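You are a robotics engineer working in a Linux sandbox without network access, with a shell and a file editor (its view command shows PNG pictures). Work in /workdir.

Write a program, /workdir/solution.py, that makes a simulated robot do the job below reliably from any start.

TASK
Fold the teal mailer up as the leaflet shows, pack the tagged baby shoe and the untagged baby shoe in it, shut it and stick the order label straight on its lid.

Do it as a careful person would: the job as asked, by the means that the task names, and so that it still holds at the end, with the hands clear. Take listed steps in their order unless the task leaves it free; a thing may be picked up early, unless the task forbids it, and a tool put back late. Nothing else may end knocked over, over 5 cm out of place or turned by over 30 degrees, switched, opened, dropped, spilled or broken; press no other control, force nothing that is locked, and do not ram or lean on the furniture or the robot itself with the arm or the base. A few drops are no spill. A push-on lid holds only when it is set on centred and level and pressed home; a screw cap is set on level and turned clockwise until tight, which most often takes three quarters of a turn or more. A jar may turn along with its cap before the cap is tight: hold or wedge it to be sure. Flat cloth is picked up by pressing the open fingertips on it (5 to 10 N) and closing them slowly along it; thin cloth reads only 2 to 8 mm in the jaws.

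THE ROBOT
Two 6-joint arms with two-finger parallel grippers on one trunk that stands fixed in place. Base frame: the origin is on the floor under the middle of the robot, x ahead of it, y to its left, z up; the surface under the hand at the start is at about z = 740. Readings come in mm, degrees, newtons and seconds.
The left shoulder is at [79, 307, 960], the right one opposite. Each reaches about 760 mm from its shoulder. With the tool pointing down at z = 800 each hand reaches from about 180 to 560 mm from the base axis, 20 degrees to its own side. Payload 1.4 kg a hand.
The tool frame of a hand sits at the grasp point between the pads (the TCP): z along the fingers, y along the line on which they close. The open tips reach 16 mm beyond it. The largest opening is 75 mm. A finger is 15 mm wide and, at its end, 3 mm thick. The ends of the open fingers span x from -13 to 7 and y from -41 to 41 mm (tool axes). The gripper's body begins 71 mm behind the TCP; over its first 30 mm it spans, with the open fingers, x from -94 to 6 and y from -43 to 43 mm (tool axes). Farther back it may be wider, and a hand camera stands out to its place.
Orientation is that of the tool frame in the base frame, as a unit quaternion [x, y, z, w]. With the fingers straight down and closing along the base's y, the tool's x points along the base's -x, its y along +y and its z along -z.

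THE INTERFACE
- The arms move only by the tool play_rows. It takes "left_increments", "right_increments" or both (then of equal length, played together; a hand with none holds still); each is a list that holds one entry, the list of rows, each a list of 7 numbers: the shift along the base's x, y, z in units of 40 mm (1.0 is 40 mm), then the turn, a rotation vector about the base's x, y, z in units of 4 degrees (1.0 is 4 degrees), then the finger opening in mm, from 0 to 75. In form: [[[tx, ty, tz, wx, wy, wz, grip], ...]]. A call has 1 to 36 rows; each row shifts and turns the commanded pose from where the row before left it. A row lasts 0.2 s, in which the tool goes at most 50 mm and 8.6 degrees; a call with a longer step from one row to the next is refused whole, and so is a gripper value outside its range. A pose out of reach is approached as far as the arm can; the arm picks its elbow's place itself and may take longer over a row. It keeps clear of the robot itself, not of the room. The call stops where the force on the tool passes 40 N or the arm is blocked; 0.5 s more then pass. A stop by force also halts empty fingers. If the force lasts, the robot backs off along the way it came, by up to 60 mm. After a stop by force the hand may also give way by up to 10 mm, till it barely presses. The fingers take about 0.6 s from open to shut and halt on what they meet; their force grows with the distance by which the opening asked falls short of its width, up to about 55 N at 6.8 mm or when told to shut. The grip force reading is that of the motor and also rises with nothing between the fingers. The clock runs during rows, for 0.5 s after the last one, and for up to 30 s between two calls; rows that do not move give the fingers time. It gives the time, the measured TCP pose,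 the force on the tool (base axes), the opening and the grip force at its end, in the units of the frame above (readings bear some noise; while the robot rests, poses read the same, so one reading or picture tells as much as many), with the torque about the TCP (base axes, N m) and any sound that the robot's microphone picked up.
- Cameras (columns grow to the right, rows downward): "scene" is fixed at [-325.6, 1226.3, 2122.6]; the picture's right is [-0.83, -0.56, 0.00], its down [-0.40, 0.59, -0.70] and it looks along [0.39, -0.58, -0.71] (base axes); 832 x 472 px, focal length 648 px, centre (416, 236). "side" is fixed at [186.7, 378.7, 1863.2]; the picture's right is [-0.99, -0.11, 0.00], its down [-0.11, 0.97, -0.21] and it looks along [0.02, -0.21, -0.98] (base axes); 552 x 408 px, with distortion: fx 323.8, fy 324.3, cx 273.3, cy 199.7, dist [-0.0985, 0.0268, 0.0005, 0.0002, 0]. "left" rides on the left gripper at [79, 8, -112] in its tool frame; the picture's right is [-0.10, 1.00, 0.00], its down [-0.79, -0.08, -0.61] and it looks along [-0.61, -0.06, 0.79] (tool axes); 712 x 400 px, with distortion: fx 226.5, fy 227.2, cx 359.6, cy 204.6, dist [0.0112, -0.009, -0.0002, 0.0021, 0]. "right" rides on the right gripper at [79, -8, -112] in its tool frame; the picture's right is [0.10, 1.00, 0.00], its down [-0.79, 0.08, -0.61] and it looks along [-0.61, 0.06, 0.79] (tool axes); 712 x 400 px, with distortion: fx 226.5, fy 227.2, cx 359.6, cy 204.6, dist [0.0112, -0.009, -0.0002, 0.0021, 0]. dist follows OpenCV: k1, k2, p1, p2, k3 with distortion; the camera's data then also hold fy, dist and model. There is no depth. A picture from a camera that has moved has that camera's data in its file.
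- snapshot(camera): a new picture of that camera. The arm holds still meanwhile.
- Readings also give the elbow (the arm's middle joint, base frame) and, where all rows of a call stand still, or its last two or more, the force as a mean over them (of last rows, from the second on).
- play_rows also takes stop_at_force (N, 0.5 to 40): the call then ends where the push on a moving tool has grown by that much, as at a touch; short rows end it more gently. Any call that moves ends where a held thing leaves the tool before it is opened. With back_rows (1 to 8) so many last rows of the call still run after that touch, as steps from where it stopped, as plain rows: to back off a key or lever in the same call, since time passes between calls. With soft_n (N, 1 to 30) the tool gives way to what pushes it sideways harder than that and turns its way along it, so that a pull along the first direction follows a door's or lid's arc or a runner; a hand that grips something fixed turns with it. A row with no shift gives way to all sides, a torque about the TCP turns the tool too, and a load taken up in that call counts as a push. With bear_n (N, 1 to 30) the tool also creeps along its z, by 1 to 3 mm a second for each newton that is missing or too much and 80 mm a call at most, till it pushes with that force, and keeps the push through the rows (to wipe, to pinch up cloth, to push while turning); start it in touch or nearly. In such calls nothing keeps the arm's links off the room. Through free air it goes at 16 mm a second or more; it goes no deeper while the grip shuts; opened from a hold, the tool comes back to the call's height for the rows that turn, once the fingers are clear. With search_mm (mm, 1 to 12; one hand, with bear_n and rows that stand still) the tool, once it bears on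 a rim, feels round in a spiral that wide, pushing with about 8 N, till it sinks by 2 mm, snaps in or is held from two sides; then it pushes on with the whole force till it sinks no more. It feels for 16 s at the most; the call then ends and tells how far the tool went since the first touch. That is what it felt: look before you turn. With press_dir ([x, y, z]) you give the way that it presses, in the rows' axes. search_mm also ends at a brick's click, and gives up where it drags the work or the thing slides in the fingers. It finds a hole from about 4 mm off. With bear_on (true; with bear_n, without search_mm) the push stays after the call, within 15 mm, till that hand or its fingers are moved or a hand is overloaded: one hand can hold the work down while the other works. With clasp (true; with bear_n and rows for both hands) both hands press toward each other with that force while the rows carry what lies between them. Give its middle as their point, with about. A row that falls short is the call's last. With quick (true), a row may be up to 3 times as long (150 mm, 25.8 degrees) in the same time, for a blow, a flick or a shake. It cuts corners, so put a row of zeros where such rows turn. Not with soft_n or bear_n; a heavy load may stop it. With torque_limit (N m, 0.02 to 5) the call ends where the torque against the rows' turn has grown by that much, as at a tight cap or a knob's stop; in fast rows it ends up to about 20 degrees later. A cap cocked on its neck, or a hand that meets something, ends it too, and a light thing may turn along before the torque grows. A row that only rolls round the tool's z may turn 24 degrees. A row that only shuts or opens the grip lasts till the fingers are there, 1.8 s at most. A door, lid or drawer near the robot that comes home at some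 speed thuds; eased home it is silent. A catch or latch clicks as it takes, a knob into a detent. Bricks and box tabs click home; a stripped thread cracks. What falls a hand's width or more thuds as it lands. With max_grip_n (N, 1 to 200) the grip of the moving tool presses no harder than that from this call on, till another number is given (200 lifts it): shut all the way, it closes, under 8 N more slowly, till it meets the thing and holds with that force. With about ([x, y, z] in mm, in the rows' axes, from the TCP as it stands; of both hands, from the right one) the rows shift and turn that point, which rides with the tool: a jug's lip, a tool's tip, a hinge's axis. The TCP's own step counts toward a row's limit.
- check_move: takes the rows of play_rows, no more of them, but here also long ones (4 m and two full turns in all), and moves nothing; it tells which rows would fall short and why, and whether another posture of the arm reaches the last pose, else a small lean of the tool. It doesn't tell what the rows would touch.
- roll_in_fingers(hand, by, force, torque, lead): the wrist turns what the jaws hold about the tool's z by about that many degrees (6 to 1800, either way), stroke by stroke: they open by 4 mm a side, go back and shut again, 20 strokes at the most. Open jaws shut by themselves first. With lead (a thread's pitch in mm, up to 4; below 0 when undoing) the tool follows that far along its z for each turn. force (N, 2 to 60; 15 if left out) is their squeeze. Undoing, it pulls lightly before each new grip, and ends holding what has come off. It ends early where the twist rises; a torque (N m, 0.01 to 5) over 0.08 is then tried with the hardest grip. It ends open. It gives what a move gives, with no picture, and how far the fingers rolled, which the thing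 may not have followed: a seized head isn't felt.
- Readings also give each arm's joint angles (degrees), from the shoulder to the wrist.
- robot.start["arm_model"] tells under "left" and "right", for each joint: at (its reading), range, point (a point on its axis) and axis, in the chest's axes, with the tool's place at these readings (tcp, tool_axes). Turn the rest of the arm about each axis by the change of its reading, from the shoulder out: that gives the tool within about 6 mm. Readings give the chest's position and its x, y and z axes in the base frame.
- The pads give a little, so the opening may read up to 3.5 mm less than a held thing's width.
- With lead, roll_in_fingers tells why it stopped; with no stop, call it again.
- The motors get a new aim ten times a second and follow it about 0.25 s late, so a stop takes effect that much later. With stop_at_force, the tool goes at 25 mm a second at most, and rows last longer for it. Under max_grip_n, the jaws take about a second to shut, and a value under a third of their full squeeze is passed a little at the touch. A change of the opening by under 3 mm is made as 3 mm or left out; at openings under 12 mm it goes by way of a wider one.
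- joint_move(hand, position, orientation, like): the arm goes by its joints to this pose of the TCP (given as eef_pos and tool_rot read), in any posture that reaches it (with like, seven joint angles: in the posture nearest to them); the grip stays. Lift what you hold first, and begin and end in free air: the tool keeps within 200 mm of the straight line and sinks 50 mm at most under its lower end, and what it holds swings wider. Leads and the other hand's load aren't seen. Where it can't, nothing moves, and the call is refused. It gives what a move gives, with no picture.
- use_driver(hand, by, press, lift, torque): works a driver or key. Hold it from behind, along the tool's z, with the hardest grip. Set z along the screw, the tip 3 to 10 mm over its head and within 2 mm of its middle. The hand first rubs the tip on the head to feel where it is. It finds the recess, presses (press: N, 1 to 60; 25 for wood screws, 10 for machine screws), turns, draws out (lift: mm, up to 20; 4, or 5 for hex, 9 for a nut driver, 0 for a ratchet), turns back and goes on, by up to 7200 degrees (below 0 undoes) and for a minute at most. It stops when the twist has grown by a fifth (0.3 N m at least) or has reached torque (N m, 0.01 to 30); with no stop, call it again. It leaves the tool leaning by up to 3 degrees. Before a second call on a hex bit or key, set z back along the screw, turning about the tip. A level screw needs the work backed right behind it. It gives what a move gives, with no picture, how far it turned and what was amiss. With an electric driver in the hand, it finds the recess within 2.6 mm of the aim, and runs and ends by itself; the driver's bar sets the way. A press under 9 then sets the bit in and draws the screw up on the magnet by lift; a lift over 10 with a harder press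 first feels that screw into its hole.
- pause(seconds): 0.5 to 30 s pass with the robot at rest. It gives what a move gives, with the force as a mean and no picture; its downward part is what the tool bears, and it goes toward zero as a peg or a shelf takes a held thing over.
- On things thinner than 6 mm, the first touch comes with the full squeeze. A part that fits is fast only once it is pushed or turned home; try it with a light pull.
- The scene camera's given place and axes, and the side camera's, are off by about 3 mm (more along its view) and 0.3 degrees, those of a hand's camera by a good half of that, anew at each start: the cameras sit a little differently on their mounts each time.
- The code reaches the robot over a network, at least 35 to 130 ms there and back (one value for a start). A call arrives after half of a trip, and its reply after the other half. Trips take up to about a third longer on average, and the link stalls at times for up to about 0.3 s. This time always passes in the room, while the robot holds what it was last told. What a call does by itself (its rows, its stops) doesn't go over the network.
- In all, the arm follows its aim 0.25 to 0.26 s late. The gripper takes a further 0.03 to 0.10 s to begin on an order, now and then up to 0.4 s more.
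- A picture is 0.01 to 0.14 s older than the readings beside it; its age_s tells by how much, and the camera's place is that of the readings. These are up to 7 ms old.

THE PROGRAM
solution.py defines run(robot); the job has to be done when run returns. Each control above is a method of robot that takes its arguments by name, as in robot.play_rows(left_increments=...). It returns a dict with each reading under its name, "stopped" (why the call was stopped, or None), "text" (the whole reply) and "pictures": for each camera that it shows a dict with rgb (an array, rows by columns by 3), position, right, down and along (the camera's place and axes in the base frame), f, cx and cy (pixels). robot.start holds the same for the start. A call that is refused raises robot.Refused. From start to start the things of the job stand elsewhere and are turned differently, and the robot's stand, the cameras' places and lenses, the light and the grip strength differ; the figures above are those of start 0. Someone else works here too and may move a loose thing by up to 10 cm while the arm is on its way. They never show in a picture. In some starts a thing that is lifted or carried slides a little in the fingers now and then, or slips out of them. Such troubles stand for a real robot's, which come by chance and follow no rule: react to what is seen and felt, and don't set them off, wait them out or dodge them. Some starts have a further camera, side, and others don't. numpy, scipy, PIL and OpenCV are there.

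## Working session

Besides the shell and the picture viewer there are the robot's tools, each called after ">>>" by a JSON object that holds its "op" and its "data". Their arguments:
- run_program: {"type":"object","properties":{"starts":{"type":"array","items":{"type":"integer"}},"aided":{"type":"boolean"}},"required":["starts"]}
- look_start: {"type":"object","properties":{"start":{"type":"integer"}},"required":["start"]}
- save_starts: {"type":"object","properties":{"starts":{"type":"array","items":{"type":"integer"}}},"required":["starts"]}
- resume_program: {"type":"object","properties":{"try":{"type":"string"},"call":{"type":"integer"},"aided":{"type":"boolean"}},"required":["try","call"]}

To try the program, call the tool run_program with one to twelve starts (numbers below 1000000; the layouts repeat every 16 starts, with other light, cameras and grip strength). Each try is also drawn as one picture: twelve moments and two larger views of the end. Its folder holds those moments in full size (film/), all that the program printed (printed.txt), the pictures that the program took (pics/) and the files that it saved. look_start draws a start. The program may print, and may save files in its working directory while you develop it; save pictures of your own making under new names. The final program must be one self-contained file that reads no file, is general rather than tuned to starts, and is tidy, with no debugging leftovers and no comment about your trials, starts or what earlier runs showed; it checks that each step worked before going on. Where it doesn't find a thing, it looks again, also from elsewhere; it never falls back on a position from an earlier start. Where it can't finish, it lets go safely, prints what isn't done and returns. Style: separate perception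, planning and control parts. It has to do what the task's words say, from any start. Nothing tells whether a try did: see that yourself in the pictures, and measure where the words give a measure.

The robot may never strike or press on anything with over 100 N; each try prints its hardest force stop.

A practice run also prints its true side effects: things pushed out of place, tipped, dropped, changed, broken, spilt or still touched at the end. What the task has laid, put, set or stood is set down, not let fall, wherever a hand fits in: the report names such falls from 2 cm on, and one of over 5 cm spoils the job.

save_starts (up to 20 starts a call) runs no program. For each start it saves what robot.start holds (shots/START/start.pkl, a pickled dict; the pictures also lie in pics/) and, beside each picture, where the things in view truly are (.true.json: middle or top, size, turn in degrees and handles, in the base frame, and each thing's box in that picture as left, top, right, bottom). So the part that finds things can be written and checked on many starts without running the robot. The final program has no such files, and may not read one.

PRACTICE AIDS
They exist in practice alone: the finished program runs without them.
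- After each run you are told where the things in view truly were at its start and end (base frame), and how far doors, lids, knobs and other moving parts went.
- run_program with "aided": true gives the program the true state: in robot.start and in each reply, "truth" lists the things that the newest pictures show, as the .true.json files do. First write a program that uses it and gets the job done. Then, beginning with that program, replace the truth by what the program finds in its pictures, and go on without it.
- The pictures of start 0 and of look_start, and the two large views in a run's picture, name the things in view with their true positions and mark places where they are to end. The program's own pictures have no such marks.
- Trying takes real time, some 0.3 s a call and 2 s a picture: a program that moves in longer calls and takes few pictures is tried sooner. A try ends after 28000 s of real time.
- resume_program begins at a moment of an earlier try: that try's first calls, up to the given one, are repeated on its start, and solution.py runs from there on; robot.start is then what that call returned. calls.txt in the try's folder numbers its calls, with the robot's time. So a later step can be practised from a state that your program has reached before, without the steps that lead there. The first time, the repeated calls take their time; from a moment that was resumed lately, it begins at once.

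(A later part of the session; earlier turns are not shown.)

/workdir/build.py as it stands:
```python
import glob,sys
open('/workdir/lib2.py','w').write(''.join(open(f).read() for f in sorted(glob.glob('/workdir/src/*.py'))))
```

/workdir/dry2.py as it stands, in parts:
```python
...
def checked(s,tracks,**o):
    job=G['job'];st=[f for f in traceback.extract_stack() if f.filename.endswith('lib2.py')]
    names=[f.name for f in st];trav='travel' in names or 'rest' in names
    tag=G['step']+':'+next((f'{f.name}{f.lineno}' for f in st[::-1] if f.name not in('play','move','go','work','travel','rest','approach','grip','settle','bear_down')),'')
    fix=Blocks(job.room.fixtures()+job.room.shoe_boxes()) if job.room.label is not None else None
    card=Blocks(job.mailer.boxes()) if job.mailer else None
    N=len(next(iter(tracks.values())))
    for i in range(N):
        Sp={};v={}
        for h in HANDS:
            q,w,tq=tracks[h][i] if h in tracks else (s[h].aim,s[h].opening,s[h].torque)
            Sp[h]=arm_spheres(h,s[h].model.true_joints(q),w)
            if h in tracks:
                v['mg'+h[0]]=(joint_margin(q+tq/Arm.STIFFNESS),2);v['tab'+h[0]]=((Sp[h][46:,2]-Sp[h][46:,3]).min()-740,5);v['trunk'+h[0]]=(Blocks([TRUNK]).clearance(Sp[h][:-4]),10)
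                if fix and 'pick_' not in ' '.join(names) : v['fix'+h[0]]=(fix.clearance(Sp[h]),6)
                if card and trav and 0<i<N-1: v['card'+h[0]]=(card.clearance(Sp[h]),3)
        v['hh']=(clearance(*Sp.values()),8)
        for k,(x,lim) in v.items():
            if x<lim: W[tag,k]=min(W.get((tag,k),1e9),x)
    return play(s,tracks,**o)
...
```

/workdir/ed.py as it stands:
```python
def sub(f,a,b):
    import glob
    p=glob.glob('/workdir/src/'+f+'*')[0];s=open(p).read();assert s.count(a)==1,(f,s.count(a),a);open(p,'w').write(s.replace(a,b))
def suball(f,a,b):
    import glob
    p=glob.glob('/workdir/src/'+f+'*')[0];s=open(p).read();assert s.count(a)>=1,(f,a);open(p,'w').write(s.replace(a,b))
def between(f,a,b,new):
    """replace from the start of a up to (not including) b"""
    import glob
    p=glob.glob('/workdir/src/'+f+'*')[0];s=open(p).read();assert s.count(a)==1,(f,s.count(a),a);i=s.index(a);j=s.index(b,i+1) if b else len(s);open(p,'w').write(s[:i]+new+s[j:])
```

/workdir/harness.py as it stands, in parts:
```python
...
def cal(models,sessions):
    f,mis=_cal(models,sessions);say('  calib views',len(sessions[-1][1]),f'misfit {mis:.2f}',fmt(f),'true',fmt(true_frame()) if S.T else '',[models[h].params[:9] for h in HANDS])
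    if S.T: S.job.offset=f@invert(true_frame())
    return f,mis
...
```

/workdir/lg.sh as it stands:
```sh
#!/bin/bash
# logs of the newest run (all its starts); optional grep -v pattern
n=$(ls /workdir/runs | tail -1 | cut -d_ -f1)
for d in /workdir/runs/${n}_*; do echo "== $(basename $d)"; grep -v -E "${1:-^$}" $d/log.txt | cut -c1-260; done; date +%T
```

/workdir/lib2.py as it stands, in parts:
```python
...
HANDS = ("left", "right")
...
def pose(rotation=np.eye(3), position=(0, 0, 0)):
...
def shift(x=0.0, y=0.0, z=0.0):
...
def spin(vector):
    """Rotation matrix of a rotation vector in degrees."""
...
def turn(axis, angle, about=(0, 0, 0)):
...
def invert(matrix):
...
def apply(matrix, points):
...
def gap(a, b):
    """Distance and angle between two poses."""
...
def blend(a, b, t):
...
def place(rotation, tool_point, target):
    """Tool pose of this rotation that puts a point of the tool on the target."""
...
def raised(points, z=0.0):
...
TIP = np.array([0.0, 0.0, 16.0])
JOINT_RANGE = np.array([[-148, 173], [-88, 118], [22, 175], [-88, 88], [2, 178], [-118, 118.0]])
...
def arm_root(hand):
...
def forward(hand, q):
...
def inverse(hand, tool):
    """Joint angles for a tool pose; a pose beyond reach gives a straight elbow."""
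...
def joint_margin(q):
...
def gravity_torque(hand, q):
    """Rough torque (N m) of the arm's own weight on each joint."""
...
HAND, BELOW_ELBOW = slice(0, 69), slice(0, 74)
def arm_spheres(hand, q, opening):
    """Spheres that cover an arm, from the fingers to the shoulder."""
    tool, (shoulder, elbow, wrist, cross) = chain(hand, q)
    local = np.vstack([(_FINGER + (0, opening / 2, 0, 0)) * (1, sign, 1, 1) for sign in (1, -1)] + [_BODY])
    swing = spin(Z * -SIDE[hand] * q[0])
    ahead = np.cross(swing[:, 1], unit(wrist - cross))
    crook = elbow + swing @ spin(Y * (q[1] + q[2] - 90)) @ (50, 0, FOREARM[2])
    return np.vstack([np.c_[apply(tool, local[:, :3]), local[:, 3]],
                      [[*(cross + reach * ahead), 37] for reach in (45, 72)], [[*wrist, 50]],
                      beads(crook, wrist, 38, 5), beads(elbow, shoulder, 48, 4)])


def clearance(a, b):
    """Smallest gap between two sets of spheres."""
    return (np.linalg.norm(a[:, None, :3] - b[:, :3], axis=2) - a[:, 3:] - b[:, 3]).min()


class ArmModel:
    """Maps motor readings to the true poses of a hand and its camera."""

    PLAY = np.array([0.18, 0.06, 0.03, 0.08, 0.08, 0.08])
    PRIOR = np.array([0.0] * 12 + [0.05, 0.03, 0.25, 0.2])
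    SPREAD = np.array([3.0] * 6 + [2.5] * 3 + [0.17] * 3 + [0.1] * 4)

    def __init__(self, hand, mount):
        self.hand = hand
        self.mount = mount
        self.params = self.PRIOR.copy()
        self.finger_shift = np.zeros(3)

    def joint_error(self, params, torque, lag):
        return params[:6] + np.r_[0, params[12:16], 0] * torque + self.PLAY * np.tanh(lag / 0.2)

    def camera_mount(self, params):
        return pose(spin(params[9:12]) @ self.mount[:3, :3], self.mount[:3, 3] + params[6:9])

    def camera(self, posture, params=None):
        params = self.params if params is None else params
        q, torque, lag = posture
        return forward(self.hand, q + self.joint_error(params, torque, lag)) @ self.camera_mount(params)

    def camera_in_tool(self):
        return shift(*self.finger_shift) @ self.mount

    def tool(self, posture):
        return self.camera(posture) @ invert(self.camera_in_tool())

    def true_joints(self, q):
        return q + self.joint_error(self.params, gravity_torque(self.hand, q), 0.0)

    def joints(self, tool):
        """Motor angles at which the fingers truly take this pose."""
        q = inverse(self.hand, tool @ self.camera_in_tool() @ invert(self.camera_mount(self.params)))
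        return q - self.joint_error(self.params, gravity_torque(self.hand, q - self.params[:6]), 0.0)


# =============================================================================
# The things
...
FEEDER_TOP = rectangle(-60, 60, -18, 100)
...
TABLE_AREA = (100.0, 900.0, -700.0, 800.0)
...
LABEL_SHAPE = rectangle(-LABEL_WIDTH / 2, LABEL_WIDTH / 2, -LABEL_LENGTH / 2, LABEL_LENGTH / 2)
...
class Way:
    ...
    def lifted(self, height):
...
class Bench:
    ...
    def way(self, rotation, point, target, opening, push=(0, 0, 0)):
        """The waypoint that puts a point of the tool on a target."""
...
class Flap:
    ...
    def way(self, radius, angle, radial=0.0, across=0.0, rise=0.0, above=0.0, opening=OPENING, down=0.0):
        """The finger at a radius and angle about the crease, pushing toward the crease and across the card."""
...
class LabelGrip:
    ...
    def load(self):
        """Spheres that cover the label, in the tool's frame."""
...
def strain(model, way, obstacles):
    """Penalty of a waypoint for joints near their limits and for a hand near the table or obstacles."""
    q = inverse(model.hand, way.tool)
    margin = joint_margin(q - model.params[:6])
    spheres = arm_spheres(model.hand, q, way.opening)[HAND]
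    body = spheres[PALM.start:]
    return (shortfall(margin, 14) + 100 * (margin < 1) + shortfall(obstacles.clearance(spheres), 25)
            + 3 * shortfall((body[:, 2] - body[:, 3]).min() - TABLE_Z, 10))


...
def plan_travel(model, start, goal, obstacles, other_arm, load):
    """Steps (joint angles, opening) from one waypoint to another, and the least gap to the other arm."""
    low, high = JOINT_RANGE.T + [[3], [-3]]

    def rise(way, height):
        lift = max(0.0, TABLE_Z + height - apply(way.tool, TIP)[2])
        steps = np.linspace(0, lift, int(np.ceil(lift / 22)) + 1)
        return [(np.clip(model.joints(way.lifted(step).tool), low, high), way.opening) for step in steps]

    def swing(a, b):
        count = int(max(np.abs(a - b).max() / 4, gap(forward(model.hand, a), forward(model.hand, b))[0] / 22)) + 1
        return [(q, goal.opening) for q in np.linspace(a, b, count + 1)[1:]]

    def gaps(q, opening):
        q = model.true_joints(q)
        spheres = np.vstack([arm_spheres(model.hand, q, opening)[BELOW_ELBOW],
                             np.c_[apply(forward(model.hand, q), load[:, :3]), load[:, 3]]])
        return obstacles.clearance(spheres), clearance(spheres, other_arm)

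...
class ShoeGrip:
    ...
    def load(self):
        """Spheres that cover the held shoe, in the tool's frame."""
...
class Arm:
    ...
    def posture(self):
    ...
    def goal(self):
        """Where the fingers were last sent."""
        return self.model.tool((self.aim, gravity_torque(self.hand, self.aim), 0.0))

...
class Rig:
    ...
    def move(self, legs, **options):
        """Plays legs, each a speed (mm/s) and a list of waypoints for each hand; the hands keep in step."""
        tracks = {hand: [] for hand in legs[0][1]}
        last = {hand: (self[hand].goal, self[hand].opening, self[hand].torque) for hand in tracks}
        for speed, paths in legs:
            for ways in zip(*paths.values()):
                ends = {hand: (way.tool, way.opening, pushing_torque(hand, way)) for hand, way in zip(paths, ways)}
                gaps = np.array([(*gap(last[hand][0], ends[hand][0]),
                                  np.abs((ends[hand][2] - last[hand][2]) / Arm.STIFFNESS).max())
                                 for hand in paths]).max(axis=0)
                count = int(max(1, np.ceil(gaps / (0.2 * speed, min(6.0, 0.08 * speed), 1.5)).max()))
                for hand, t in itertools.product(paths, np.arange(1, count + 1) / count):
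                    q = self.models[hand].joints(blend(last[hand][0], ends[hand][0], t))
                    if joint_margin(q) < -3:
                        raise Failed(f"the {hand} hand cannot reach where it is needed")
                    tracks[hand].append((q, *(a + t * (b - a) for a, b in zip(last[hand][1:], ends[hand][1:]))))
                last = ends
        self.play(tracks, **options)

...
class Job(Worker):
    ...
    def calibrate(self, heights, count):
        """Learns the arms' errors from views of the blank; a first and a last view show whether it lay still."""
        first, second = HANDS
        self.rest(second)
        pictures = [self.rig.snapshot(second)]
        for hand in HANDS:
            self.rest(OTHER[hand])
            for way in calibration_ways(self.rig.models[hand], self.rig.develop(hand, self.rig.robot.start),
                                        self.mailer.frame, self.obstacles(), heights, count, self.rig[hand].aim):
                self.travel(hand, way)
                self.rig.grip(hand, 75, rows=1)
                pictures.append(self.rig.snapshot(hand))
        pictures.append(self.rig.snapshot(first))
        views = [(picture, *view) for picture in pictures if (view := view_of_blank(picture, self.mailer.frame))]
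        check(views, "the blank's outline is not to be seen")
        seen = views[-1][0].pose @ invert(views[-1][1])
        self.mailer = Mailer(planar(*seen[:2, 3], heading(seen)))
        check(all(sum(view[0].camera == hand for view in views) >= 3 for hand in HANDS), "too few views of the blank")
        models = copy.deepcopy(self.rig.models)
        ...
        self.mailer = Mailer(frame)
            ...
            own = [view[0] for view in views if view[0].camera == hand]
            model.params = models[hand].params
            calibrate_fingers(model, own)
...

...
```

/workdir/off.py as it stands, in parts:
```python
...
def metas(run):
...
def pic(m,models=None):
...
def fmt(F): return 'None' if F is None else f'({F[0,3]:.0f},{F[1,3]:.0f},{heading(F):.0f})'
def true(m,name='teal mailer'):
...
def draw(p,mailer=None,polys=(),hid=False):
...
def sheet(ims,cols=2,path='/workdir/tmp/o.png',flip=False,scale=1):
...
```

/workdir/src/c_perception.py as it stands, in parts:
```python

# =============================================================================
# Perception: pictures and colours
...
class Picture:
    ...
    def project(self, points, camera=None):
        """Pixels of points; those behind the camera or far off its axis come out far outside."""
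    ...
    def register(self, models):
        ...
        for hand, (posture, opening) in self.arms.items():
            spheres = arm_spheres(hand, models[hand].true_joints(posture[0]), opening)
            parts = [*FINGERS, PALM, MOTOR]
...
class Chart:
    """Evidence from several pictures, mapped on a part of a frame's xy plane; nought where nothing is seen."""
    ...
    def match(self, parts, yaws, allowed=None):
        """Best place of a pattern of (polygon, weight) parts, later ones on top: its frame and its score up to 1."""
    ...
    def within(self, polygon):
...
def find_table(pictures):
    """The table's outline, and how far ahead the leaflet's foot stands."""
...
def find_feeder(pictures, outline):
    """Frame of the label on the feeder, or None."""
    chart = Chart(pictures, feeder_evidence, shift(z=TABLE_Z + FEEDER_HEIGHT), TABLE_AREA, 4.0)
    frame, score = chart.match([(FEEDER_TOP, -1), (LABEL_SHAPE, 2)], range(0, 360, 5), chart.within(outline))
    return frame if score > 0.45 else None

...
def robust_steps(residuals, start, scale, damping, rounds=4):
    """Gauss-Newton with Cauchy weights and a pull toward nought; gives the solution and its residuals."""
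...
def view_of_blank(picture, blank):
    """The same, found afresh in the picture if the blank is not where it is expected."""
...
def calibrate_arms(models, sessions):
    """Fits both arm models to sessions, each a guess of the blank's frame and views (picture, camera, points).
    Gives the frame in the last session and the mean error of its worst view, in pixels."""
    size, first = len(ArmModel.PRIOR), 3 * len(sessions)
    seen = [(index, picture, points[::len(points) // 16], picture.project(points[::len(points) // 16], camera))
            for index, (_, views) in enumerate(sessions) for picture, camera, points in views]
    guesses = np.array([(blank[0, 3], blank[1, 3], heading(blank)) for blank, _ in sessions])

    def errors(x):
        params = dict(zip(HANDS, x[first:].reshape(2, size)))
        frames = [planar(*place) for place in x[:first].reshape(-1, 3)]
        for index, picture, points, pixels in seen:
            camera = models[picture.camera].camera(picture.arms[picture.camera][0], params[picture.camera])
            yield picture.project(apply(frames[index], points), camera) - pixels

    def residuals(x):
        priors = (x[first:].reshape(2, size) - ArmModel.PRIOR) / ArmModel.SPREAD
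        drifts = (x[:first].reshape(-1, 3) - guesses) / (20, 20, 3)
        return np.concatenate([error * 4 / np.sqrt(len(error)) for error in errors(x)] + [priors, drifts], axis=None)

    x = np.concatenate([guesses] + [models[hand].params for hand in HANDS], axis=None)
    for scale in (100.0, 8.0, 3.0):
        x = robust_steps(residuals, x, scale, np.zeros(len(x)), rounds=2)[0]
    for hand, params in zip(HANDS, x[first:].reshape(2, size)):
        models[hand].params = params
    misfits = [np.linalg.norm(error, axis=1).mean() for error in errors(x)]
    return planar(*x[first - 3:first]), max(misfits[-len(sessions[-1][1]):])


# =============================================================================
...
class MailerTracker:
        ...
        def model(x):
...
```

```bash
cd /workdir && python3 - <<'EOF'
from ed import *
between('a_geo','class ArmModel:',None,'''class ArmModel:
    """Maps motor readings to the true poses of a hand and its camera.

    Its parameters: the joints' offsets, their sag under load, and errors in the camera's mount and the arm's."""

    PLAY = np.array([0.18, 0.06, 0.03, 0.08, 0.08, 0.08])
    PRIOR = np.array([0.0] * 6 + [0.05, 0.05, 0.3, 0.3] + [0.0] * 12)
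    SPREAD = np.array([0.3, 1, 1, 4, 4, 4] + [0.03, 0.05, 0.2, 0.2] + [2] * 3 + [0.2] * 3 + [12, 12, 6, 1, 1, 1])

    def __init__(self, hand, mount):
        self.hand, self.mount = hand, mount
        self.finger_shift = np.zeros(3)
        self.adopt(self.PRIOR)

    def adopt(self, params):
        self.params = params
        self.true_mount = pose(spin(params[13:16]) @ self.mount[:3, :3], self.mount[:3, 3] + params[10:13])
        self.root = shift(*params[16:19]) @ turn(params[19:22], 1, arm_root(self.hand))
        return self

    def joint_error(self, torque, lag=0.0):
        return self.params[:6] + np.r_[0, self.params[6:10], 0] * torque + self.PLAY * np.tanh(lag / 0.2)

    def camera(self, posture):
        q, torque, lag = posture
        return self.root @ forward(self.hand, q + self.joint_error(torque, lag)) @ self.true_mount

    def camera_in_tool(self):
        return shift(*self.finger_shift) @ self.mount

    def tool(self, posture):
        return self.camera(posture) @ invert(self.camera_in_tool())

    def tool_at(self, q):
        return self.tool((q, gravity_torque(self.hand, q), 0.0))

    def joints(self, tool):
        """Motor angles at which the fingers truly take this pose."""
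        q = inverse(self.hand, invert(self.root) @ tool @ self.camera_in_tool() @ invert(self.true_mount))
        return q - self.joint_error(gravity_torque(self.hand, q - self.params[:6]))

    def spheres(self, q, opening):
        """Spheres that cover the arm at these motor angles."""
        return carried(self.root, arm_spheres(self.hand, q + self.params[:6], opening))
''')
sub('a_geo','''def clearance(a, b):''','''def carried(frame, spheres):
    return np.c_[apply(frame, spheres[:, :3]), spheres[:, 3]]


def clearance(a, b):''')
sub('a_geo','np.c_[apply(tool, local[:, :3]), local[:, 3]],','carried(tool, local),')
sub('c_perc','arm_spheres(hand, models[hand].true_joints(posture[0]), opening)','models[hand].spheres(posture[0], opening)')
between('c_perc','    size, first = len(ArmModel.PRIOR)','# ======','''    seen = [(index, picture, points[::len(points) // 16], picture.project(points[::len(points) // 16], camera))
            for index, (_, views) in enumerate(sessions) for picture, camera, points in views]
    size = 2 * len(ArmModel.PRIOR)

    def frames(x):
        return [blank @ shift(*change[:2]) @ turn(Z, change[2])
                for (blank, _), change in zip(sessions, x[size:].reshape(-1, 3))]

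    def errors(x):
        for hand, change in zip(HANDS, x[:size].reshape(2, -1)):
            models[hand].adopt(ArmModel.PRIOR + change)
        blanks = frames(x)
        return [picture.project(apply(blanks[index], points),
                                models[picture.camera].camera(picture.arms[picture.camera][0])) - pixels
                for index, picture, points, pixels in seen]

    damping = 4 / np.r_[ArmModel.SPREAD, ArmModel.SPREAD, np.tile((30, 30, 4), len(sessions))] ** 2
    x = np.zeros(len(damping))
    for scale in (100.0, 8.0, 2.0):
        x = robust_steps(lambda x: np.concatenate(errors(x), axis=None), x, scale, damping, rounds=2)[0]
    misfits = [np.linalg.norm(error, axis=1).mean() for error in errors(x)]
    return frames(x)[-1], max(misfits[-len(sessions[-1][1]):])


''')
sub('d_routes','''    q = inverse(model.hand, way.tool)
    margin = joint_margin(q - model.params[:6])
    spheres = arm_spheres(model.hand, q, way.opening)[HAND]
''','''    q = model.joints(way.tool)
    margin, spheres = joint_margin(q), model.spheres(q, way.opening)[HAND]
''')
sub('d_routes','''        q = model.true_joints(q)
        spheres = np.vstack([arm_spheres(model.hand, q, opening)[BELOW_ELBOW],
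                             np.c_[apply(forward(model.hand, q), load[:, :3]), load[:, 3]]])
''','''        spheres = model.spheres(q, opening)[BELOW_ELBOW]
        if len(load):
            spheres = np.vstack([spheres, carried(model.tool_at(q), load)])
''')
sub('e_con','return self.model.tool((self.aim, gravity_torque(self.hand, self.aim), 0.0))','return self.model.tool_at(self.aim)')
sub('f_job','model.params = models[hand].params','model.adopt(models[hand].params)')
EOF
python3 build.py; cat > tmp/t2.py <<'EOF'
import sys;sys.path.insert(0,'/workdir')
from off import *
import time
np.set_printoptions(precision=2)
for run in sys.argv[1:]:
    M=metas(run);fresh=lambda:{h:ArmModel(h,M[0]['models'][h].mount) for h in HANDS}
    P=[pic(m,fresh()) for m in M[:24]];F=M[0]['mailer'][0]
    V=[(p,*v) for p in P if (v:=view_of_blank(p,F))]
    for views,test in ((V[:12],V[12:]),(V[12:],V[:12]),(V,V)):
        models=fresh();t=time.time();f,mis=calibrate_arms(models,[(F,views)])
        E=np.array([apply(f@cam@invert(models[p.camera].camera_in_tool()),TIP)-apply(models[p.camera].tool(p.arms[p.camera][0]),TIP) for p,cam,_ in test])
        print(run,len(views),f'{mis:.2f}',fmt(f),fmt(true(M[0])),f'{time.time()-t:.1f}s','test rms',np.sqrt((E**2).mean(0)),'max',np.abs(E).max(0))
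    for h in HANDS: print('  ',models[h].params)
EOF
python3 tmp/t2.py 073_start4 073_start10
```

```text
073_start4 12 0.57 (324,-56,8) (338,-56,8) 0.5s test rms [0.88 0.87 0.84] max [1.72 1.61 1.41]
073_start4 12 0.89 (324,-56,8) (338,-56,8) 0.4s test rms [0.52 1.   0.94] max [1.26 2.01 1.75]
073_start4 24 1.42 (324,-56,8) (338,-56,8) 0.9s test rms [0.62 0.76 0.95] max [1.75 1.59 1.74]
   [-0.01  0.03 -0.37  5.13  0.23  2.02  0.03  0.03  0.26  0.44 -0.67 -0.32 -0.81  0.1  -0.05  0.    4.3   1.32 -7.    0.35 -0.87  0.13]
   [ 0.02 -0.3  -0.06  2.3  -0.02  1.72  0.06  0.06  0.37  0.33  1.46 -1.46 -0.51 -0.11  0.06  0.03 -1.78 -0.71 -3.18  0.1  -0.33  0.24]
073_start10 12 0.60 (295,141,-88) (299,138,-88) 0.4s test rms [0.86 0.97 0.81] max [1.84 1.89 1.34]
073_start10 12 0.59 (296,141,-88) (299,138,-88) 0.4s test rms [1.2  0.79 0.66] max [2.5  1.59 1.31]
073_start10 24 1.25 (296,141,-88) (299,138,-88) 0.8s test rms [0.75 0.54 0.63] max [1.48 1.03 1.5 ]
   [  0.01   0.35  -0.54  -2.51   2.29   1.51   0.03   0.04   0.34   0.32  -1.11   0.51  -1.73  -0.1   -0.14  -0.02 -14.89  -1.55  -1.63  -0.07  -0.78  -0.09]
   [-0.08  0.54 -0.55  5.36 -2.05 -2.04  0.05  0.04  0.28  0.44  1.14  1.14 -0.2  -0.02 -0.12 -0.03 16.86  2.64 -6.55 -0.35 -1.2  -0.89]
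```

```bash
cd /workdir && python3 - <<'EOF'
from ed import *
sub('a_geo','''    def spheres(self, q, opening):
        """Spheres that cover the arm at''','''    def reach(self, tool):
        """The same within the joints' ranges: at a limit the fingertips keep their place and the hand leans."""
        low, high = JOINT_RANGE.T + [[2], [-2]]
        q = self.joints(tool)
        for _ in range(12):
            if joint_margin(q) > 1.5:
                break
            q = self.joints(place(self.tool_at(np.clip(q, low, high))[:3, :3], TIP, apply(tool, TIP)))
        return np.clip(q, low, high)

    def spheres(self, q, opening):
        """Spheres that cover the arm at''')
sub('d_routes','''    low, high = JOINT_RANGE.T + [[3], [-3]]

''','')
sub('d_routes','np.clip(model.joints(way.lifted(step).tool), low, high)','model.reach(way.lifted(step).tool)')
sub('e_con','''                    q = self.models[hand].joints(blend(last[hand][0], ends[hand][0], t))
                    if joint_margin(q) < -3:
''','''                    tool = blend(last[hand][0], ends[hand][0], t)
                    q = self.models[hand].reach(tool)
                    if np.dot(gap(tool, self.models[hand].tool_at(q)), (1, 1)) > 25:
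''')
EOF
sed -i 's/Sp\[h\]=arm_spheres(h,s\[h\].model.true_joints(q),w)/Sp[h]=s[h].model.spheres(q,w)/' dry2.py
sed -i 's/\[models\[h\].params\[:9\] for h in HANDS\]/[models[h].params[3:6] for h in HANDS]/' harness.py
python3 build.py; OMP_NUM_THREADS=1 python3 dry2.py 5 | cut -c1-400
```

```text
LAYOUT 5
   room front 288.0 foot 782.0 label (556,-224,-81) shoes (605,390,159) (406,426,43)
   FAILED turn the mailer the right hand cannot reach where it is needed ['take_stance:2230', 'carry:82', 'carry:2267', 'work:76', 'work:2029', 'go:2026', 'move:1979']
   STANCE(370,155,-180)=0 slide(371,155,-180) STANCE(380,0,-90)=0 right None
   sim 266 calls 83 shots 47 cpu 7 []
   fold the back wall:fold_back_wall2320 cardl=2; turn the mailer:carry2265 cardl=2
```

>>> {"op": "run_program", "data": {"starts": [0,8,10,12], "aided": true}}

```text
start 0: the program ran to its end; ended at 71 s after 43 calls; force stops 0; side effects: none; picture: runs/074_start0/film.png
truly, at the start (base frame, mm): teal mailer middle [402.0, 170.0, 741.0], turned -19.0 degrees; tagged baby shoe middle [294.0, 445.0, 761.0], turned -178.0 degrees; teal mailer inside top [403.0, 174.0, 742.0], turned -19.0 degrees; untagged baby shoe middle [370.0, 556.0, 761.0], turned -126.0 degrees; order label middle [259.0, -203.0, 815.0], turned -98.0 degrees; teal mailer left front ear middle [268.0, 121.0, 741.0], turned to -0.0 degrees (shut 90.0, open 0.0); teal mailer left lid wing middle [367.0, 376.0, 741.0], turned to 0.0 degrees (shut 90.0, open 0.0); teal mailer front wall middle [373.0, 84.0, 741.0], turned to 0.0 degrees (shut 90.0, open 0.0); teal mailer left back ear middle [326.0, 291.0, 741.0], turned to 0.0 degrees (shut 90.0, open 0.0); teal mailer left outer wall middle [293.0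, 207.0, 741.0], turned to 0.0 degrees (shut 90.0, open 0.0); teal mailer left wall top middle [264.0, 217.0, 741.0], turned to 0.0 degrees (shut 90.0, open 0.0); teal mailer left inner wall middle [234.0, 227.0, 741.0], turned to 0.0 degrees (shut 90.0, open 0.0); teal mailer lid middle [461.0, 341.0, 741.0], turned to 0.0 degrees (shut 90.0, open 0.0); teal mailer right front ear middle [478.0, 50.0, 741.0], turned to -0.0 degrees (shut 90.0, open 0.0); teal mailer tuck flap middle [489.0, 423.0, 741.0], turned to -0.0 degrees (shut 90.0, open 0.0); teal mailer back wall middle [432.0, 256.0, 741.0], turned to -0.0 degrees (shut 90.0, open 0.0)
truly, at the end (base frame, mm): teal mailer middle [402.0, 170.0, 741.0], turned -19.0 degrees; tagged baby shoe middle [294.0, 445.0, 761.0], turned -178.0 degrees; teal mailer inside top [403.0, 174.0, 742.0], turned -19.0 degrees; untagged baby shoe middle [370.0, 556.0, 761.0], turned -126.0 degrees; order label middle [259.0, -203.0, 815.0], turned -98.0 degrees; teal mailer left lid wing middle [367.0, 376.0, 741.0], turned to 0.0 degrees (shut 90.0, open 0.0); teal mailer left back ear middle [326.0, 291.0, 741.0], turned to 0.0 degrees (shut 90.0, open 0.0); label feeder middle [299.0, -209.0, 777.0], turned -98.0 degrees; teal mailer left inner wall middle [234.0, 227.0, 741.0], turned to 0.0 degrees (shut 90.0, open 0.0); teal mailer left wall top middle [264.0, 217.0, 741.0], turned to 0.0 degrees (shut 90.0, open 0.0); teal mailer left outer wall middle [293.0, 207.0, 741.0], turned to 0.0 degrees (shut 90.0, open 0.0); teal mailer lid middle [461.0, 341.0, 741.0], turned to 0.0 degrees (shut 90.0, open 0.0); teal mailer back wall middle [432.0, 256.0, 741.0], turned to -0.0 degrees (shut 90.0, open 0.0); teal mailer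 tuck flap middle [489.0, 423.0, 741.0], turned to -0.0 degrees (shut 90.0, open 0.0); teal mailer left front ear middle [268.0, 121.0, 741.0], turned to -0.0 degrees (shut 90.0, open 0.0); teal mailer right lid wing middle [555.0, 311.0, 741.0], turned to 0.0 degrees (shut 90.0, open 0.0)
truly, parts that move: teal mailer left front ear turns from 90 (shut) to 0 (open) degrees: -0 at the start, -0 to -0 on the way, -0 at the end; teal mailer left lid wing turns from 90 (shut) to 0 (open) degrees: 0 at the start, 0 to 0 on the way, 0 at the end; teal mailer front wall turns from 90 (shut) to 0 (open) degrees: 0 at the start, 0 to 0 on the way, 0 at the end; teal mailer left back ear turns from 90 (shut) to 0 (open) degrees: 0 at the start, 0 to 0 on the way, 0 at the end; teal mailer left outer wall turns from 90 (shut) to 0 (open) degrees: 0 at the start, 0 to 0 on the way, 0 at the end; teal mailer left wall top turns from 90 (shut) to 0 (open) degrees: 0 at the start, 0 to 0 on the way, 0 at the end; teal mailer left inner wall turns from 90 (shut) to 0 (open) degrees: 0 at the start, 0 to 0 on the way, 0 at the end; teal mailer lid turns from 90 (shut) to 0 (open) degrees: 0 at the start, 0 to 0 on the way, 0 at the end

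start 8: the program ran to its end; ended at 77 s after 43 calls; force stops 0; side effects: none; picture: runs/074_start8/film.png
truly, at the start (base frame, mm): teal mailer middle [482.0, 32.0, 741.0], turned -59.0 degrees; tagged baby shoe middle [656.0, 234.0, 762.0], turned -101.0 degrees; teal mailer inside top [485.0, 34.0, 742.0], turned -59.0 degrees; untagged baby shoe middle [458.0, 330.0, 761.0], turned -96.0 degrees; order label middle [488.0, -315.0, 815.0], turned -90.0 degrees; teal mailer front wall middle [405.0, -15.0, 741.0], turned to 0.0 degrees (shut 90.0, open 0.0); teal mailer right front ear middle [463.0, -109.0, 741.0], turned to -0.0 degrees (shut 90.0, open 0.0); teal mailer left front ear middle [348.0, 81.0, 741.0], turned to 0.0 degrees (shut 90.0, open 0.0); teal mailer right outer wall middle [542.0, -66.0, 741.0], turned to -0.0 degrees (shut 90.0, open 0.0); teal mailer right wall top middle [558.0, -93.0, 741.0], turned to -0.0 degrees (shut 90.0, open 0.0); teal mailer right inner wall middle [574.0, -119.0, 741.0], turned to -0.0 degrees (shut 90.0, open 0.0); teal mailer left outer wall middle [422.0, 131.0, 741.0], turned to 0.0 degrees (shut 90.0, open 0.0); label feeder middle [529.0, -314.0, 777.0], turned -90.0 degrees; teal mailer left wall top middle [406.0, 157.0, 741.0], turned to -0.0 degrees (shut 90.0, open 0.0); teal mailer left inner wall middle [390.0, 184.0, 741.0], turned to -0.0 degrees (shut 90.0, open 0.0); teal mailer back wall middle [560.0, 79.0, 741.0], turned to 0.0 degrees (shut 90.0, open 0.0)
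truly, at the end (base frame, mm): teal mailer middle [482.0, 32.0, 741.0], turned -59.0 degrees; tagged baby shoe middle [656.0, 234.0, 762.0], turned -101.0 degrees; teal mailer inside top [485.0, 34.0, 742.0], turned -59.0 degrees; untagged baby shoe middle [458.0, 330.0, 761.0], turned -96.0 degrees; order label middle [488.0, -315.0, 815.0], turned -90.0 degrees; teal mailer left inner wall middle [390.0, 184.0, 741.0], turned to -0.0 degrees (shut 90.0, open 0.0); label feeder middle [529.0, -314.0, 777.0], turned -90.0 degrees; teal mailer left wall top middle [406.0, 157.0, 741.0], turned to -0.0 degrees (shut 90.0, open 0.0); teal mailer left outer wall middle [422.0, 131.0, 741.0], turned to 0.0 degrees (shut 90.0, open 0.0); teal mailer left back ear middle [501.0, 174.0, 741.0], turned to 0.0 degrees (shut 90.0, open 0.0); teal mailer left front ear middle [348.0, 81.0, 741.0], turned to 0.0 degrees (shut 90.0, open 0.0); teal mailer right front ear middle [463.0, -109.0, 741.0], turned to -0.0 degrees (shut 90.0, open 0.0); teal mailer left lid wing middle [587.0, 212.0, 741.0], turned to 0.0 degrees (shut 90.0, open 0.0); teal mailer right inner wall middle [574.0, -119.0, 741.0], turned to -0.0 degrees (shut 90.0, open 0.0); teal mailer front wall middle [405.0, -15.0, 741.0], turned to 0.0 degrees (shut 90.0, open 0.0); teal mailer right wall top middle [558.0, -93.0, 741.0], turned to -0.0 degrees (shut 90.0, open 0.0)
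truly, parts that move: teal mailer front wall turns from 90 (shut) to 0 (open) degrees: 0 at the start, 0 to 0 on the way, 0 at the end; teal mailer right front ear turns from 90 (shut) to 0 (open) degrees: -0 at the start, -0 to -0 on the way, -0 at the end; teal mailer left front ear turns from 90 (shut) to 0 (open) degrees: 0 at the start, 0 to 0 on the way, 0 at the end; teal mailer right outer wall turns from 90 (shut) to 0 (open) degrees: -0 at the start, -0 to -0 on the way, -0 at the end; teal mailer right wall top turns from 90 (shut) to 0 (open) degrees: -0 at the start, -0 to -0 on the way, -0 at the end; teal mailer right inner wall turns from 90 (shut) to 0 (open) degrees: -0 at the start, -0 to -0 on the way, -0 at the end; teal mailer left outer wall turns from 90 (shut) to 0 (open) degrees: 0 at the start, 0 to 0 on the way, 0 at the end; teal mailer left wall top turns from 90 (shut) to 0 (open) degrees: -0 at the start, -0 to -0 on the way, -0 at the end

start 10: the program ran to its end; ended at 75 s after 43 calls; force stops 0; side effects: none; picture: runs/074_start10/film.png
truly, at the start (base frame, mm): teal mailer middle [299.0, 138.0, 741.0], turned -88.0 degrees; tagged baby shoe middle [383.0, 406.0, 761.0], turned 150.0 degrees; teal mailer inside top [303.0, 138.0, 742.0], turned -88.0 degrees; untagged baby shoe middle [241.0, 445.0, 761.0], turned -88.0 degrees; order label middle [451.0, -165.0, 815.0], turned -117.0 degrees; teal mailer right outer wall middle [303.0, 23.0, 741.0], turned to 0.0 degrees (shut 90.0, open 0.0); teal mailer right wall top middle [305.0, -8.0, 741.0], turned to 0.0 degrees (shut 90.0, open 0.0); teal mailer right front ear middle [214.0, 24.0, 741.0], turned to -0.0 degrees (shut 90.0, open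 0.0); teal mailer right inner wall middle [306.0, -39.0, 741.0], turned to 0.0 degrees (shut 90.0, open 0.0); teal mailer right back ear middle [393.0, 30.0, 741.0], turned to 0.0 degrees (shut 90.0, open 0.0); teal mailer front wall middle [209.0, 134.0, 741.0], turned to 0.0 degrees (shut 90.0, open 0.0); teal mailer left inner wall middle [293.0, 315.0, 741.0], turned to 0.0 degrees (shut 90.0, open 0.0); teal mailer left wall top middle [294.0, 284.0, 741.0], turned to 0.0 degrees (shut 90.0, open 0.0); teal mailer back wall middle [390.0, 141.0, 741.0], turned to -0.0 degrees (shut 90.0, open 0.0); teal mailer left outer wall middle [295.0, 253.0, 741.0], turned to 0.0 degrees (shut 90.0, open 0.0); teal mailer left back ear middle [384.0, 252.0, 741.0], turned to 0.0 degrees (shut 90.0, open 0.0)
truly, at the end (base frame, mm): teal mailer middle [299.0, 138.0, 741.0], turned -88.0 degrees; tagged baby shoe middle [383.0, 406.0, 761.0], turned 150.0 degrees; teal mailer inside top [303.0, 138.0, 742.0], turned -88.0 degrees; untagged baby shoe middle [241.0, 445.0, 761.0], turned -88.0 degrees; order label middle [451.0, -165.0, 815.0], turned -117.0 degrees; teal mailer left inner wall middle [293.0, 315.0, 741.0], turned to 0.0 degrees (shut 90.0, open 0.0); teal mailer left wall top middle [294.0, 284.0, 741.0], turned to 0.0 degrees (shut 90.0, open 0.0); teal mailer left outer wall middle [295.0, 253.0, 741.0], turned to 0.0 degrees (shut 90.0, open 0.0); teal mailer left back ear middle [384.0, 252.0, 741.0], turned to 0.0 degrees (shut 90.0, open 0.0); teal mailer left front ear middle [206.0, 245.0, 741.0], turned to -0.0 degrees (shut 90.0, open 0.0); teal mailer left lid wing middle [479.0, 244.0, 741.0], turned to 0.0 degrees (shut 90.0, open 0.0);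 label feeder middle [487.0, -184.0, 777.0], turned -117.0 degrees; teal mailer back wall middle [390.0, 141.0, 741.0], turned to -0.0 degrees (shut 90.0, open 0.0); teal mailer front wall middle [209.0, 134.0, 741.0], turned to 0.0 degrees (shut 90.0, open 0.0); teal mailer lid middle [480.0, 145.0, 741.0], turned to -0.0 degrees (shut 90.0, open 0.0); teal mailer right inner wall middle [306.0, -39.0, 741.0], turned to 0.0 degrees (shut 90.0, open 0.0)
truly, parts that move: teal mailer right outer wall turns from 90 (shut) to 0 (open) degrees: 0 at the start, 0 to 0 on the way, 0 at the end; teal mailer right wall top turns from 90 (shut) to 0 (open) degrees: 0 at the start, 0 to 0 on the way, 0 at the end; teal mailer right front ear turns from 90 (shut) to 0 (open) degrees: -0 at the start, -0 to -0 on the way, -0 at the end; teal mailer right inner wall turns from 90 (shut) to 0 (open) degrees: 0 at the start, 0 to 0 on the way, 0 at the end; teal mailer right back ear turns from 90 (shut) to 0 (open) degrees: 0 at the start, 0 to 0 on the way, 0 at the end; teal mailer front wall turns from 90 (shut) to 0 (open) degrees: 0 at the start, 0 to 0 on the way, 0 at the end; teal mailer left inner wall turns from 90 (shut) to 0 (open) degrees: 0 at the start, 0 to 0 on the way, 0 at the end; teal mailer left wall top turns from 90 (shut) to 0 (open) degrees: 0 at the start, 0 to 0 on the way, 0 at the end

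start 12: the program ran to its end; ended at 70 s after 43 calls; force stops 0; side effects: none; picture: runs/074_start12/film.png
truly, at the start (base frame, mm): teal mailer middle [453.0, 329.0, 741.0], turned -120.0 degrees; tagged baby shoe middle [649.0, 421.0, 761.0], turned 93.0 degrees; teal mailer inside top [457.0, 327.0, 742.0], turned -120.0 degrees; untagged baby shoe middle [517.0, 589.0, 761.0], turned -30.0 degrees; order label middle [503.0, -207.0, 815.0], turned -91.0 degrees; teal mailer front wall middle [375.0, 374.0, 741.0], turned to 0.0 degrees (shut 90.0, open 0.0); teal mailer right front ear middle [320.0, 278.0, 741.0], turned to -0.0 degrees (shut 90.0, open 0.0); teal mailer right inner wall middle [364.0, 176.0, 741.0], turned to 0.0 degrees (shut 90.0, open 0.0); teal mailer left front ear middle [432.0, 470.0, 741.0], turned to -0.0 degrees (shut 90.0, open 0.0); teal mailer right wall top middle [380.0, 202.0, 741.0], turned to 0.0 degrees (shut 90.0, open 0.0); teal mailer right outer wall middle [395.0, 229.0, 741.0], turned to 0.0 degrees (shut 90.0, open 0.0); teal mailer left outer wall middle [511.0, 428.0, 741.0], turned to 0.0 degrees (shut 90.0, open 0.0); teal mailer right back ear middle [475.0, 188.0, 741.0], turned to 0.0 degrees (shut 90.0, open 0.0); teal mailer left wall top middle [527.0, 455.0, 741.0], turned to 0.0 degrees (shut 90.0, open 0.0); teal mailer back wall middle [532.0, 283.0, 741.0], turned to -0.0 degrees (shut 90.0, open 0.0); teal mailer left inner wall middle [542.0, 482.0, 741.0], turned to 0.0 degrees (shut 90.0, open 0.0)
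truly, at the end (base frame, mm): teal mailer middle [453.0, 329.0, 741.0], turned -120.0 degrees; tagged baby shoe middle [649.0, 421.0, 761.0], turned 93.0 degrees; teal mailer inside top [457.0, 327.0, 742.0], turned -120.0 degrees; untagged baby shoe middle [517.0, 589.0, 761.0], turned -30.0 degrees; order label middle [503.0, -207.0, 815.0], turned -91.0 degrees; teal mailer front wall middle [375.0, 374.0, 741.0], turned to 0.0 degrees (shut 90.0, open 0.0); teal mailer right front ear middle [320.0, 278.0, 741.0], turned to -0.0 degrees (shut 90.0, open 0.0); teal mailer left front ear middle [432.0, 470.0, 741.0], turned to -0.0 degrees (shut 90.0, open 0.0); teal mailer right outer wall middle [395.0, 229.0, 741.0], turned to 0.0 degrees (shut 90.0, open 0.0); teal mailer right wall top middle [380.0, 202.0, 741.0], turned to 0.0 degrees (shut 90.0, open 0.0); teal mailer right inner wall middle [364.0, 176.0, 741.0], turned to 0.0 degrees (shut 90.0, open 0.0); teal mailer left outer wall middle [511.0, 428.0, 741.0], turned to 0.0 degrees (shut 90.0, open 0.0); teal mailer left wall top middle [527.0, 455.0, 741.0], turned to 0.0 degrees (shut 90.0, open 0.0); teal mailer back wall middle [532.0, 283.0, 741.0], turned to -0.0 degrees (shut 90.0, open 0.0); teal mailer right back ear middle [475.0, 188.0, 741.0], turned to 0.0 degrees (shut 90.0, open 0.0); teal mailer left inner wall middle [542.0, 482.0, 741.0], turned to 0.0 degrees (shut 90.0, open 0.0)
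truly, parts that move: teal mailer front wall turns from 90 (shut) to 0 (open) degrees: 0 at the start, 0 to 0 on the way, 0 at the end; teal mailer right front ear turns from 90 (shut) to 0 (open) degrees: -0 at the start, -0 to -0 on the way, -0 at the end; teal mailer right inner wall turns from 90 (shut) to 0 (open) degrees: 0 at the start, 0 to 0 on the way, 0 at the end; teal mailer left front ear turns from 90 (shut) to 0 (open) degrees: -0 at the start, -0 to -0 on the way, -0 at the end; teal mailer right wall top turns from 90 (shut) to 0 (open) degrees: 0 at the start, 0 to 0 on the way, 0 at the end; teal mailer right outer wall turns from 90 (shut) to 0 (open) degrees: 0 at the start, 0 to 0 on the way, 0 at the end; teal mailer left outer wall turns from 90 (shut) to 0 (open) degrees: 0 at the start, 0 to 0 on the way, 0 at the end; teal mailer right back ear turns from 90 (shut) to 0 (open) degrees: 0 at the start, 0 to 0 on the way, 0 at the end
```

```bash
cd /workdir && ./lg.sh
```

```text
== 074_start0
STEP 0 call 0 t=0 cpu=0 find the mailer
STEP 1 call 0 t=0 cpu=0 calibrate the arms
  calib views 12 misfit 0.52 (406,171,-19) true (402,170,-19) [array([-2.1,  0.2, -3.2]), array([-0.5, -0.8, -2.7])]
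STEP 2 call 34 t=55 cpu=3 survey the table
  room: front 188.0 leaflet 694.0 label (252,-204,90) shoes (364,552,54) (292,444,174) | true (297,446,-178) (372,557,-126) (265,-202,-98) (305,-208,-98)
END call 43 t=71 cpu=4
== 074_start10
STEP 0 call 0 t=0 cpu=0 find the mailer
STEP 1 call 0 t=0 cpu=0 calibrate the arms
  calib views 12 misfit 0.81 (293,139,-88) true (299,138,-88) [array([-3. ,  2.3,  1.6]), array([ 4.9, -2.1, -2.2])]
STEP 2 call 34 t=55 cpu=3 survey the table
  room: front 140.0 leaflet 630.0 label (444,-164,-120) shoes (236,444,96) (376,404,144) | true (377,407,150) (235,446,-88) (445,-164,-117) (481,-183,-117)
END call 43 t=75 cpu=4
== 074_start12
STEP 0 call 0 t=0 cpu=0 find the mailer
STEP 1 call 0 t=0 cpu=0 calibrate the arms
  calib views 12 misfit 0.60 (450,335,-119) true (453,329,-120) [array([ 1.2,  1.8, -3.2]), array([-2.5, -0.9, -1.4])]
STEP 2 call 34 t=53 cpu=2 survey the table
  room: front 288.0 leaflet 770.0 label (504,-204,-90) shoes (640,428,84) (512,592,156) | true (645,429,94) (511,596,-29) (505,-200,-90) (546,-201,-90)
END call 43 t=70 cpu=4
== 074_start8
STEP 0 call 0 t=0 cpu=0 find the mailer
STEP 1 call 0 t=0 cpu=0 calibrate the arms
  calib views 12 misfit 1.41 (474,32,-59) true (482,32,-59) [array([ 3.9, -0.5,  1.3]), array([2.2, 0.3, 0.4])]
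STEP 2 call 34 t=61 cpu=3 survey the table
  room: front 332.0 leaflet 830.0 label (484,-316,-90) shoes (448,328,84) (652,228,84) | true (647,234,-101) (449,330,-96) (482,-315,-90) (523,-314,-90)
END call 43 t=76 cpu=5
19:16:34
```

```bash
cd /workdir && cat > tmp/t5.py <<'EOF'
import sys;sys.path.insert(0,'/workdir')
from off import *
ims=[]
for run in sys.argv[1:]:
    M=metas(run);models=M[16]['models'];P=[pic(m,models) for m in M[:17]]
    outline,foot=find_table(P);lab=find_feeder(P[12:],outline);print(run,fmt(lab),foot)
    def col(pics,z):
        return np.dstack([Chart(pics,lambda l,r,b,k=k:[(1+r*2/3-b/3)*l,(1-r/3-b/3)*l,(1-r/3+2*b/3)*l][k],shift(z=z),TABLE_AREA,4.).values for k in range(3)]).clip(0,255).astype(np.uint8)
    a=col(P,740);px=lambda p:((np.array(p)[:,:2]-(100,-700))/4).astype(np.int32)
    cv2.polylines(a,[px(outline),px([[foot,-700],[foot,800]])],True,(255,0,0))
    b=col(P[12:],815);c=np.repeat((Chart(P[12:],feeder_evidence,shift(z=815),TABLE_AREA,4.).values*127+128).clip(0,255).astype(np.uint8)[...,None],3,2)
    if lab is not None: cv2.polylines(c,[px(apply(lab,raised(FEEDER_TOP))),px(apply(lab,raised(LABEL_SHAPE)))],True,(255,0,0))
    ims+=[i.transpose(1,0,2)[::-1,::-1] for i in (a,b,c)]
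sheet(ims,3,scale=1.3)
EOF
python3 tmp/t5.py 074_start0 074_start8 074_start10 074_start12
```

```text
074_start0 (252,-204,90) 694.0
074_start8 (484,-316,-90) 830.0
074_start10 (444,-164,-120) 630.0
074_start12 (504,-204,-90) 770.0
```

View /workdir/tmp/o.png

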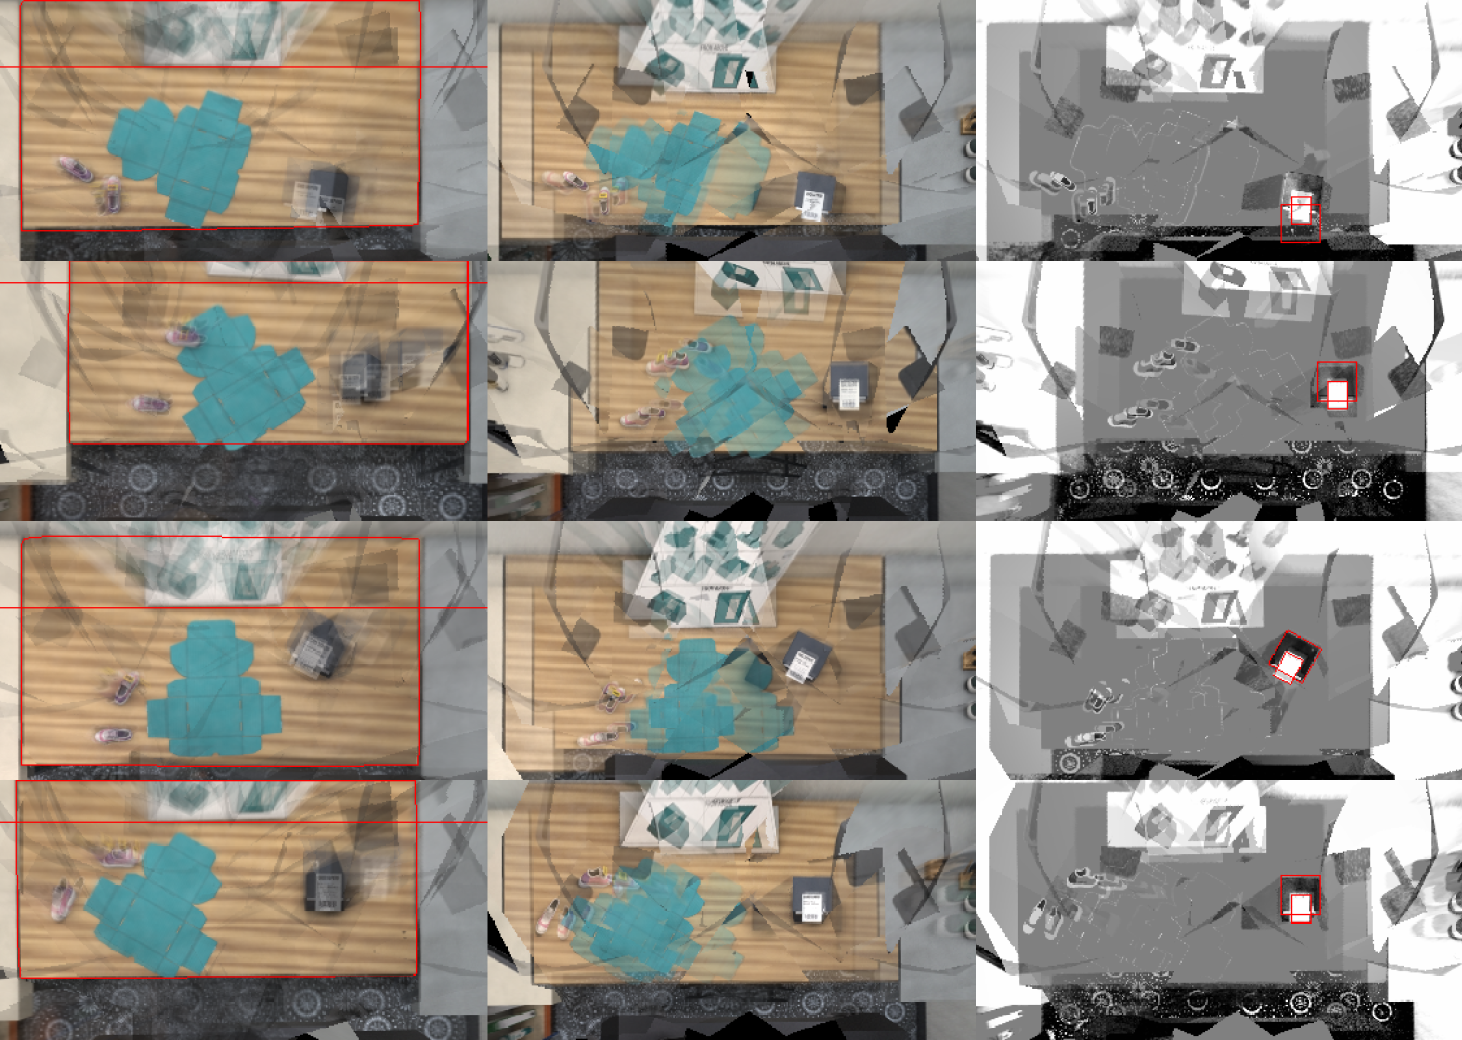

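```bash
cd /workdir && python3 - <<'EOF'
from ed import *
sub('c_perc','''    frame, score = chart.match([(FEEDER_TOP, -1), (LABEL_SHAPE, 2)], range(0, 360, 5), chart.within(outline))
''','''    chart.values[~chart.within(outline) & (chart.values < 0)] = 0
    frame, score = chart.match([(FEEDER_TOP, -1), (LABEL_SHAPE, 2)], range(-165, -14, 3), chart.within(outline))
''')
sub('c_perc','"""Frame of the label on the feeder, or None."""','"""Frame of the label that the feeder offers to the robot, or None."""')
EOF
python3 build.py; cat > tmp/t6.py <<'EOF'
import sys;sys.path.insert(0,'/workdir')
from off import *
M=metas('074_start8');p=pic(M[12]);im=draw(p,hid=True)
m=M[12]['models'][p.camera]
for x,y,z in [(6,0,-71),(6,0,-60),(6,0,-50),(6,30,-50),(-5,55,-60),(-20,60,-60),(6,60,-60)]:
    u=p.project(np.array([x,y,z]),m.camera_in_tool());cv2.circle(im,tuple(u.astype(int)),2,(0,255,0),-1);print((x,y,z),u)
sheet([(255*(im/255)**.6).astype(np.uint8)],1,scale=1.5)
EOF
python3 tmp/t6.py
```

```text
(6, 0, -71) [358.  303.8]
(6, 0, -60) [358.2 275.8]
(6, 0, -50) [358.2 254.9]
(6, 30, -50) [429.4 259.6]
(-5, 55, -60) [486.1 299.5]
(-20, 60, -60) [482.4 317.5]
(6, 60, -60) [510.8 285.3]
```

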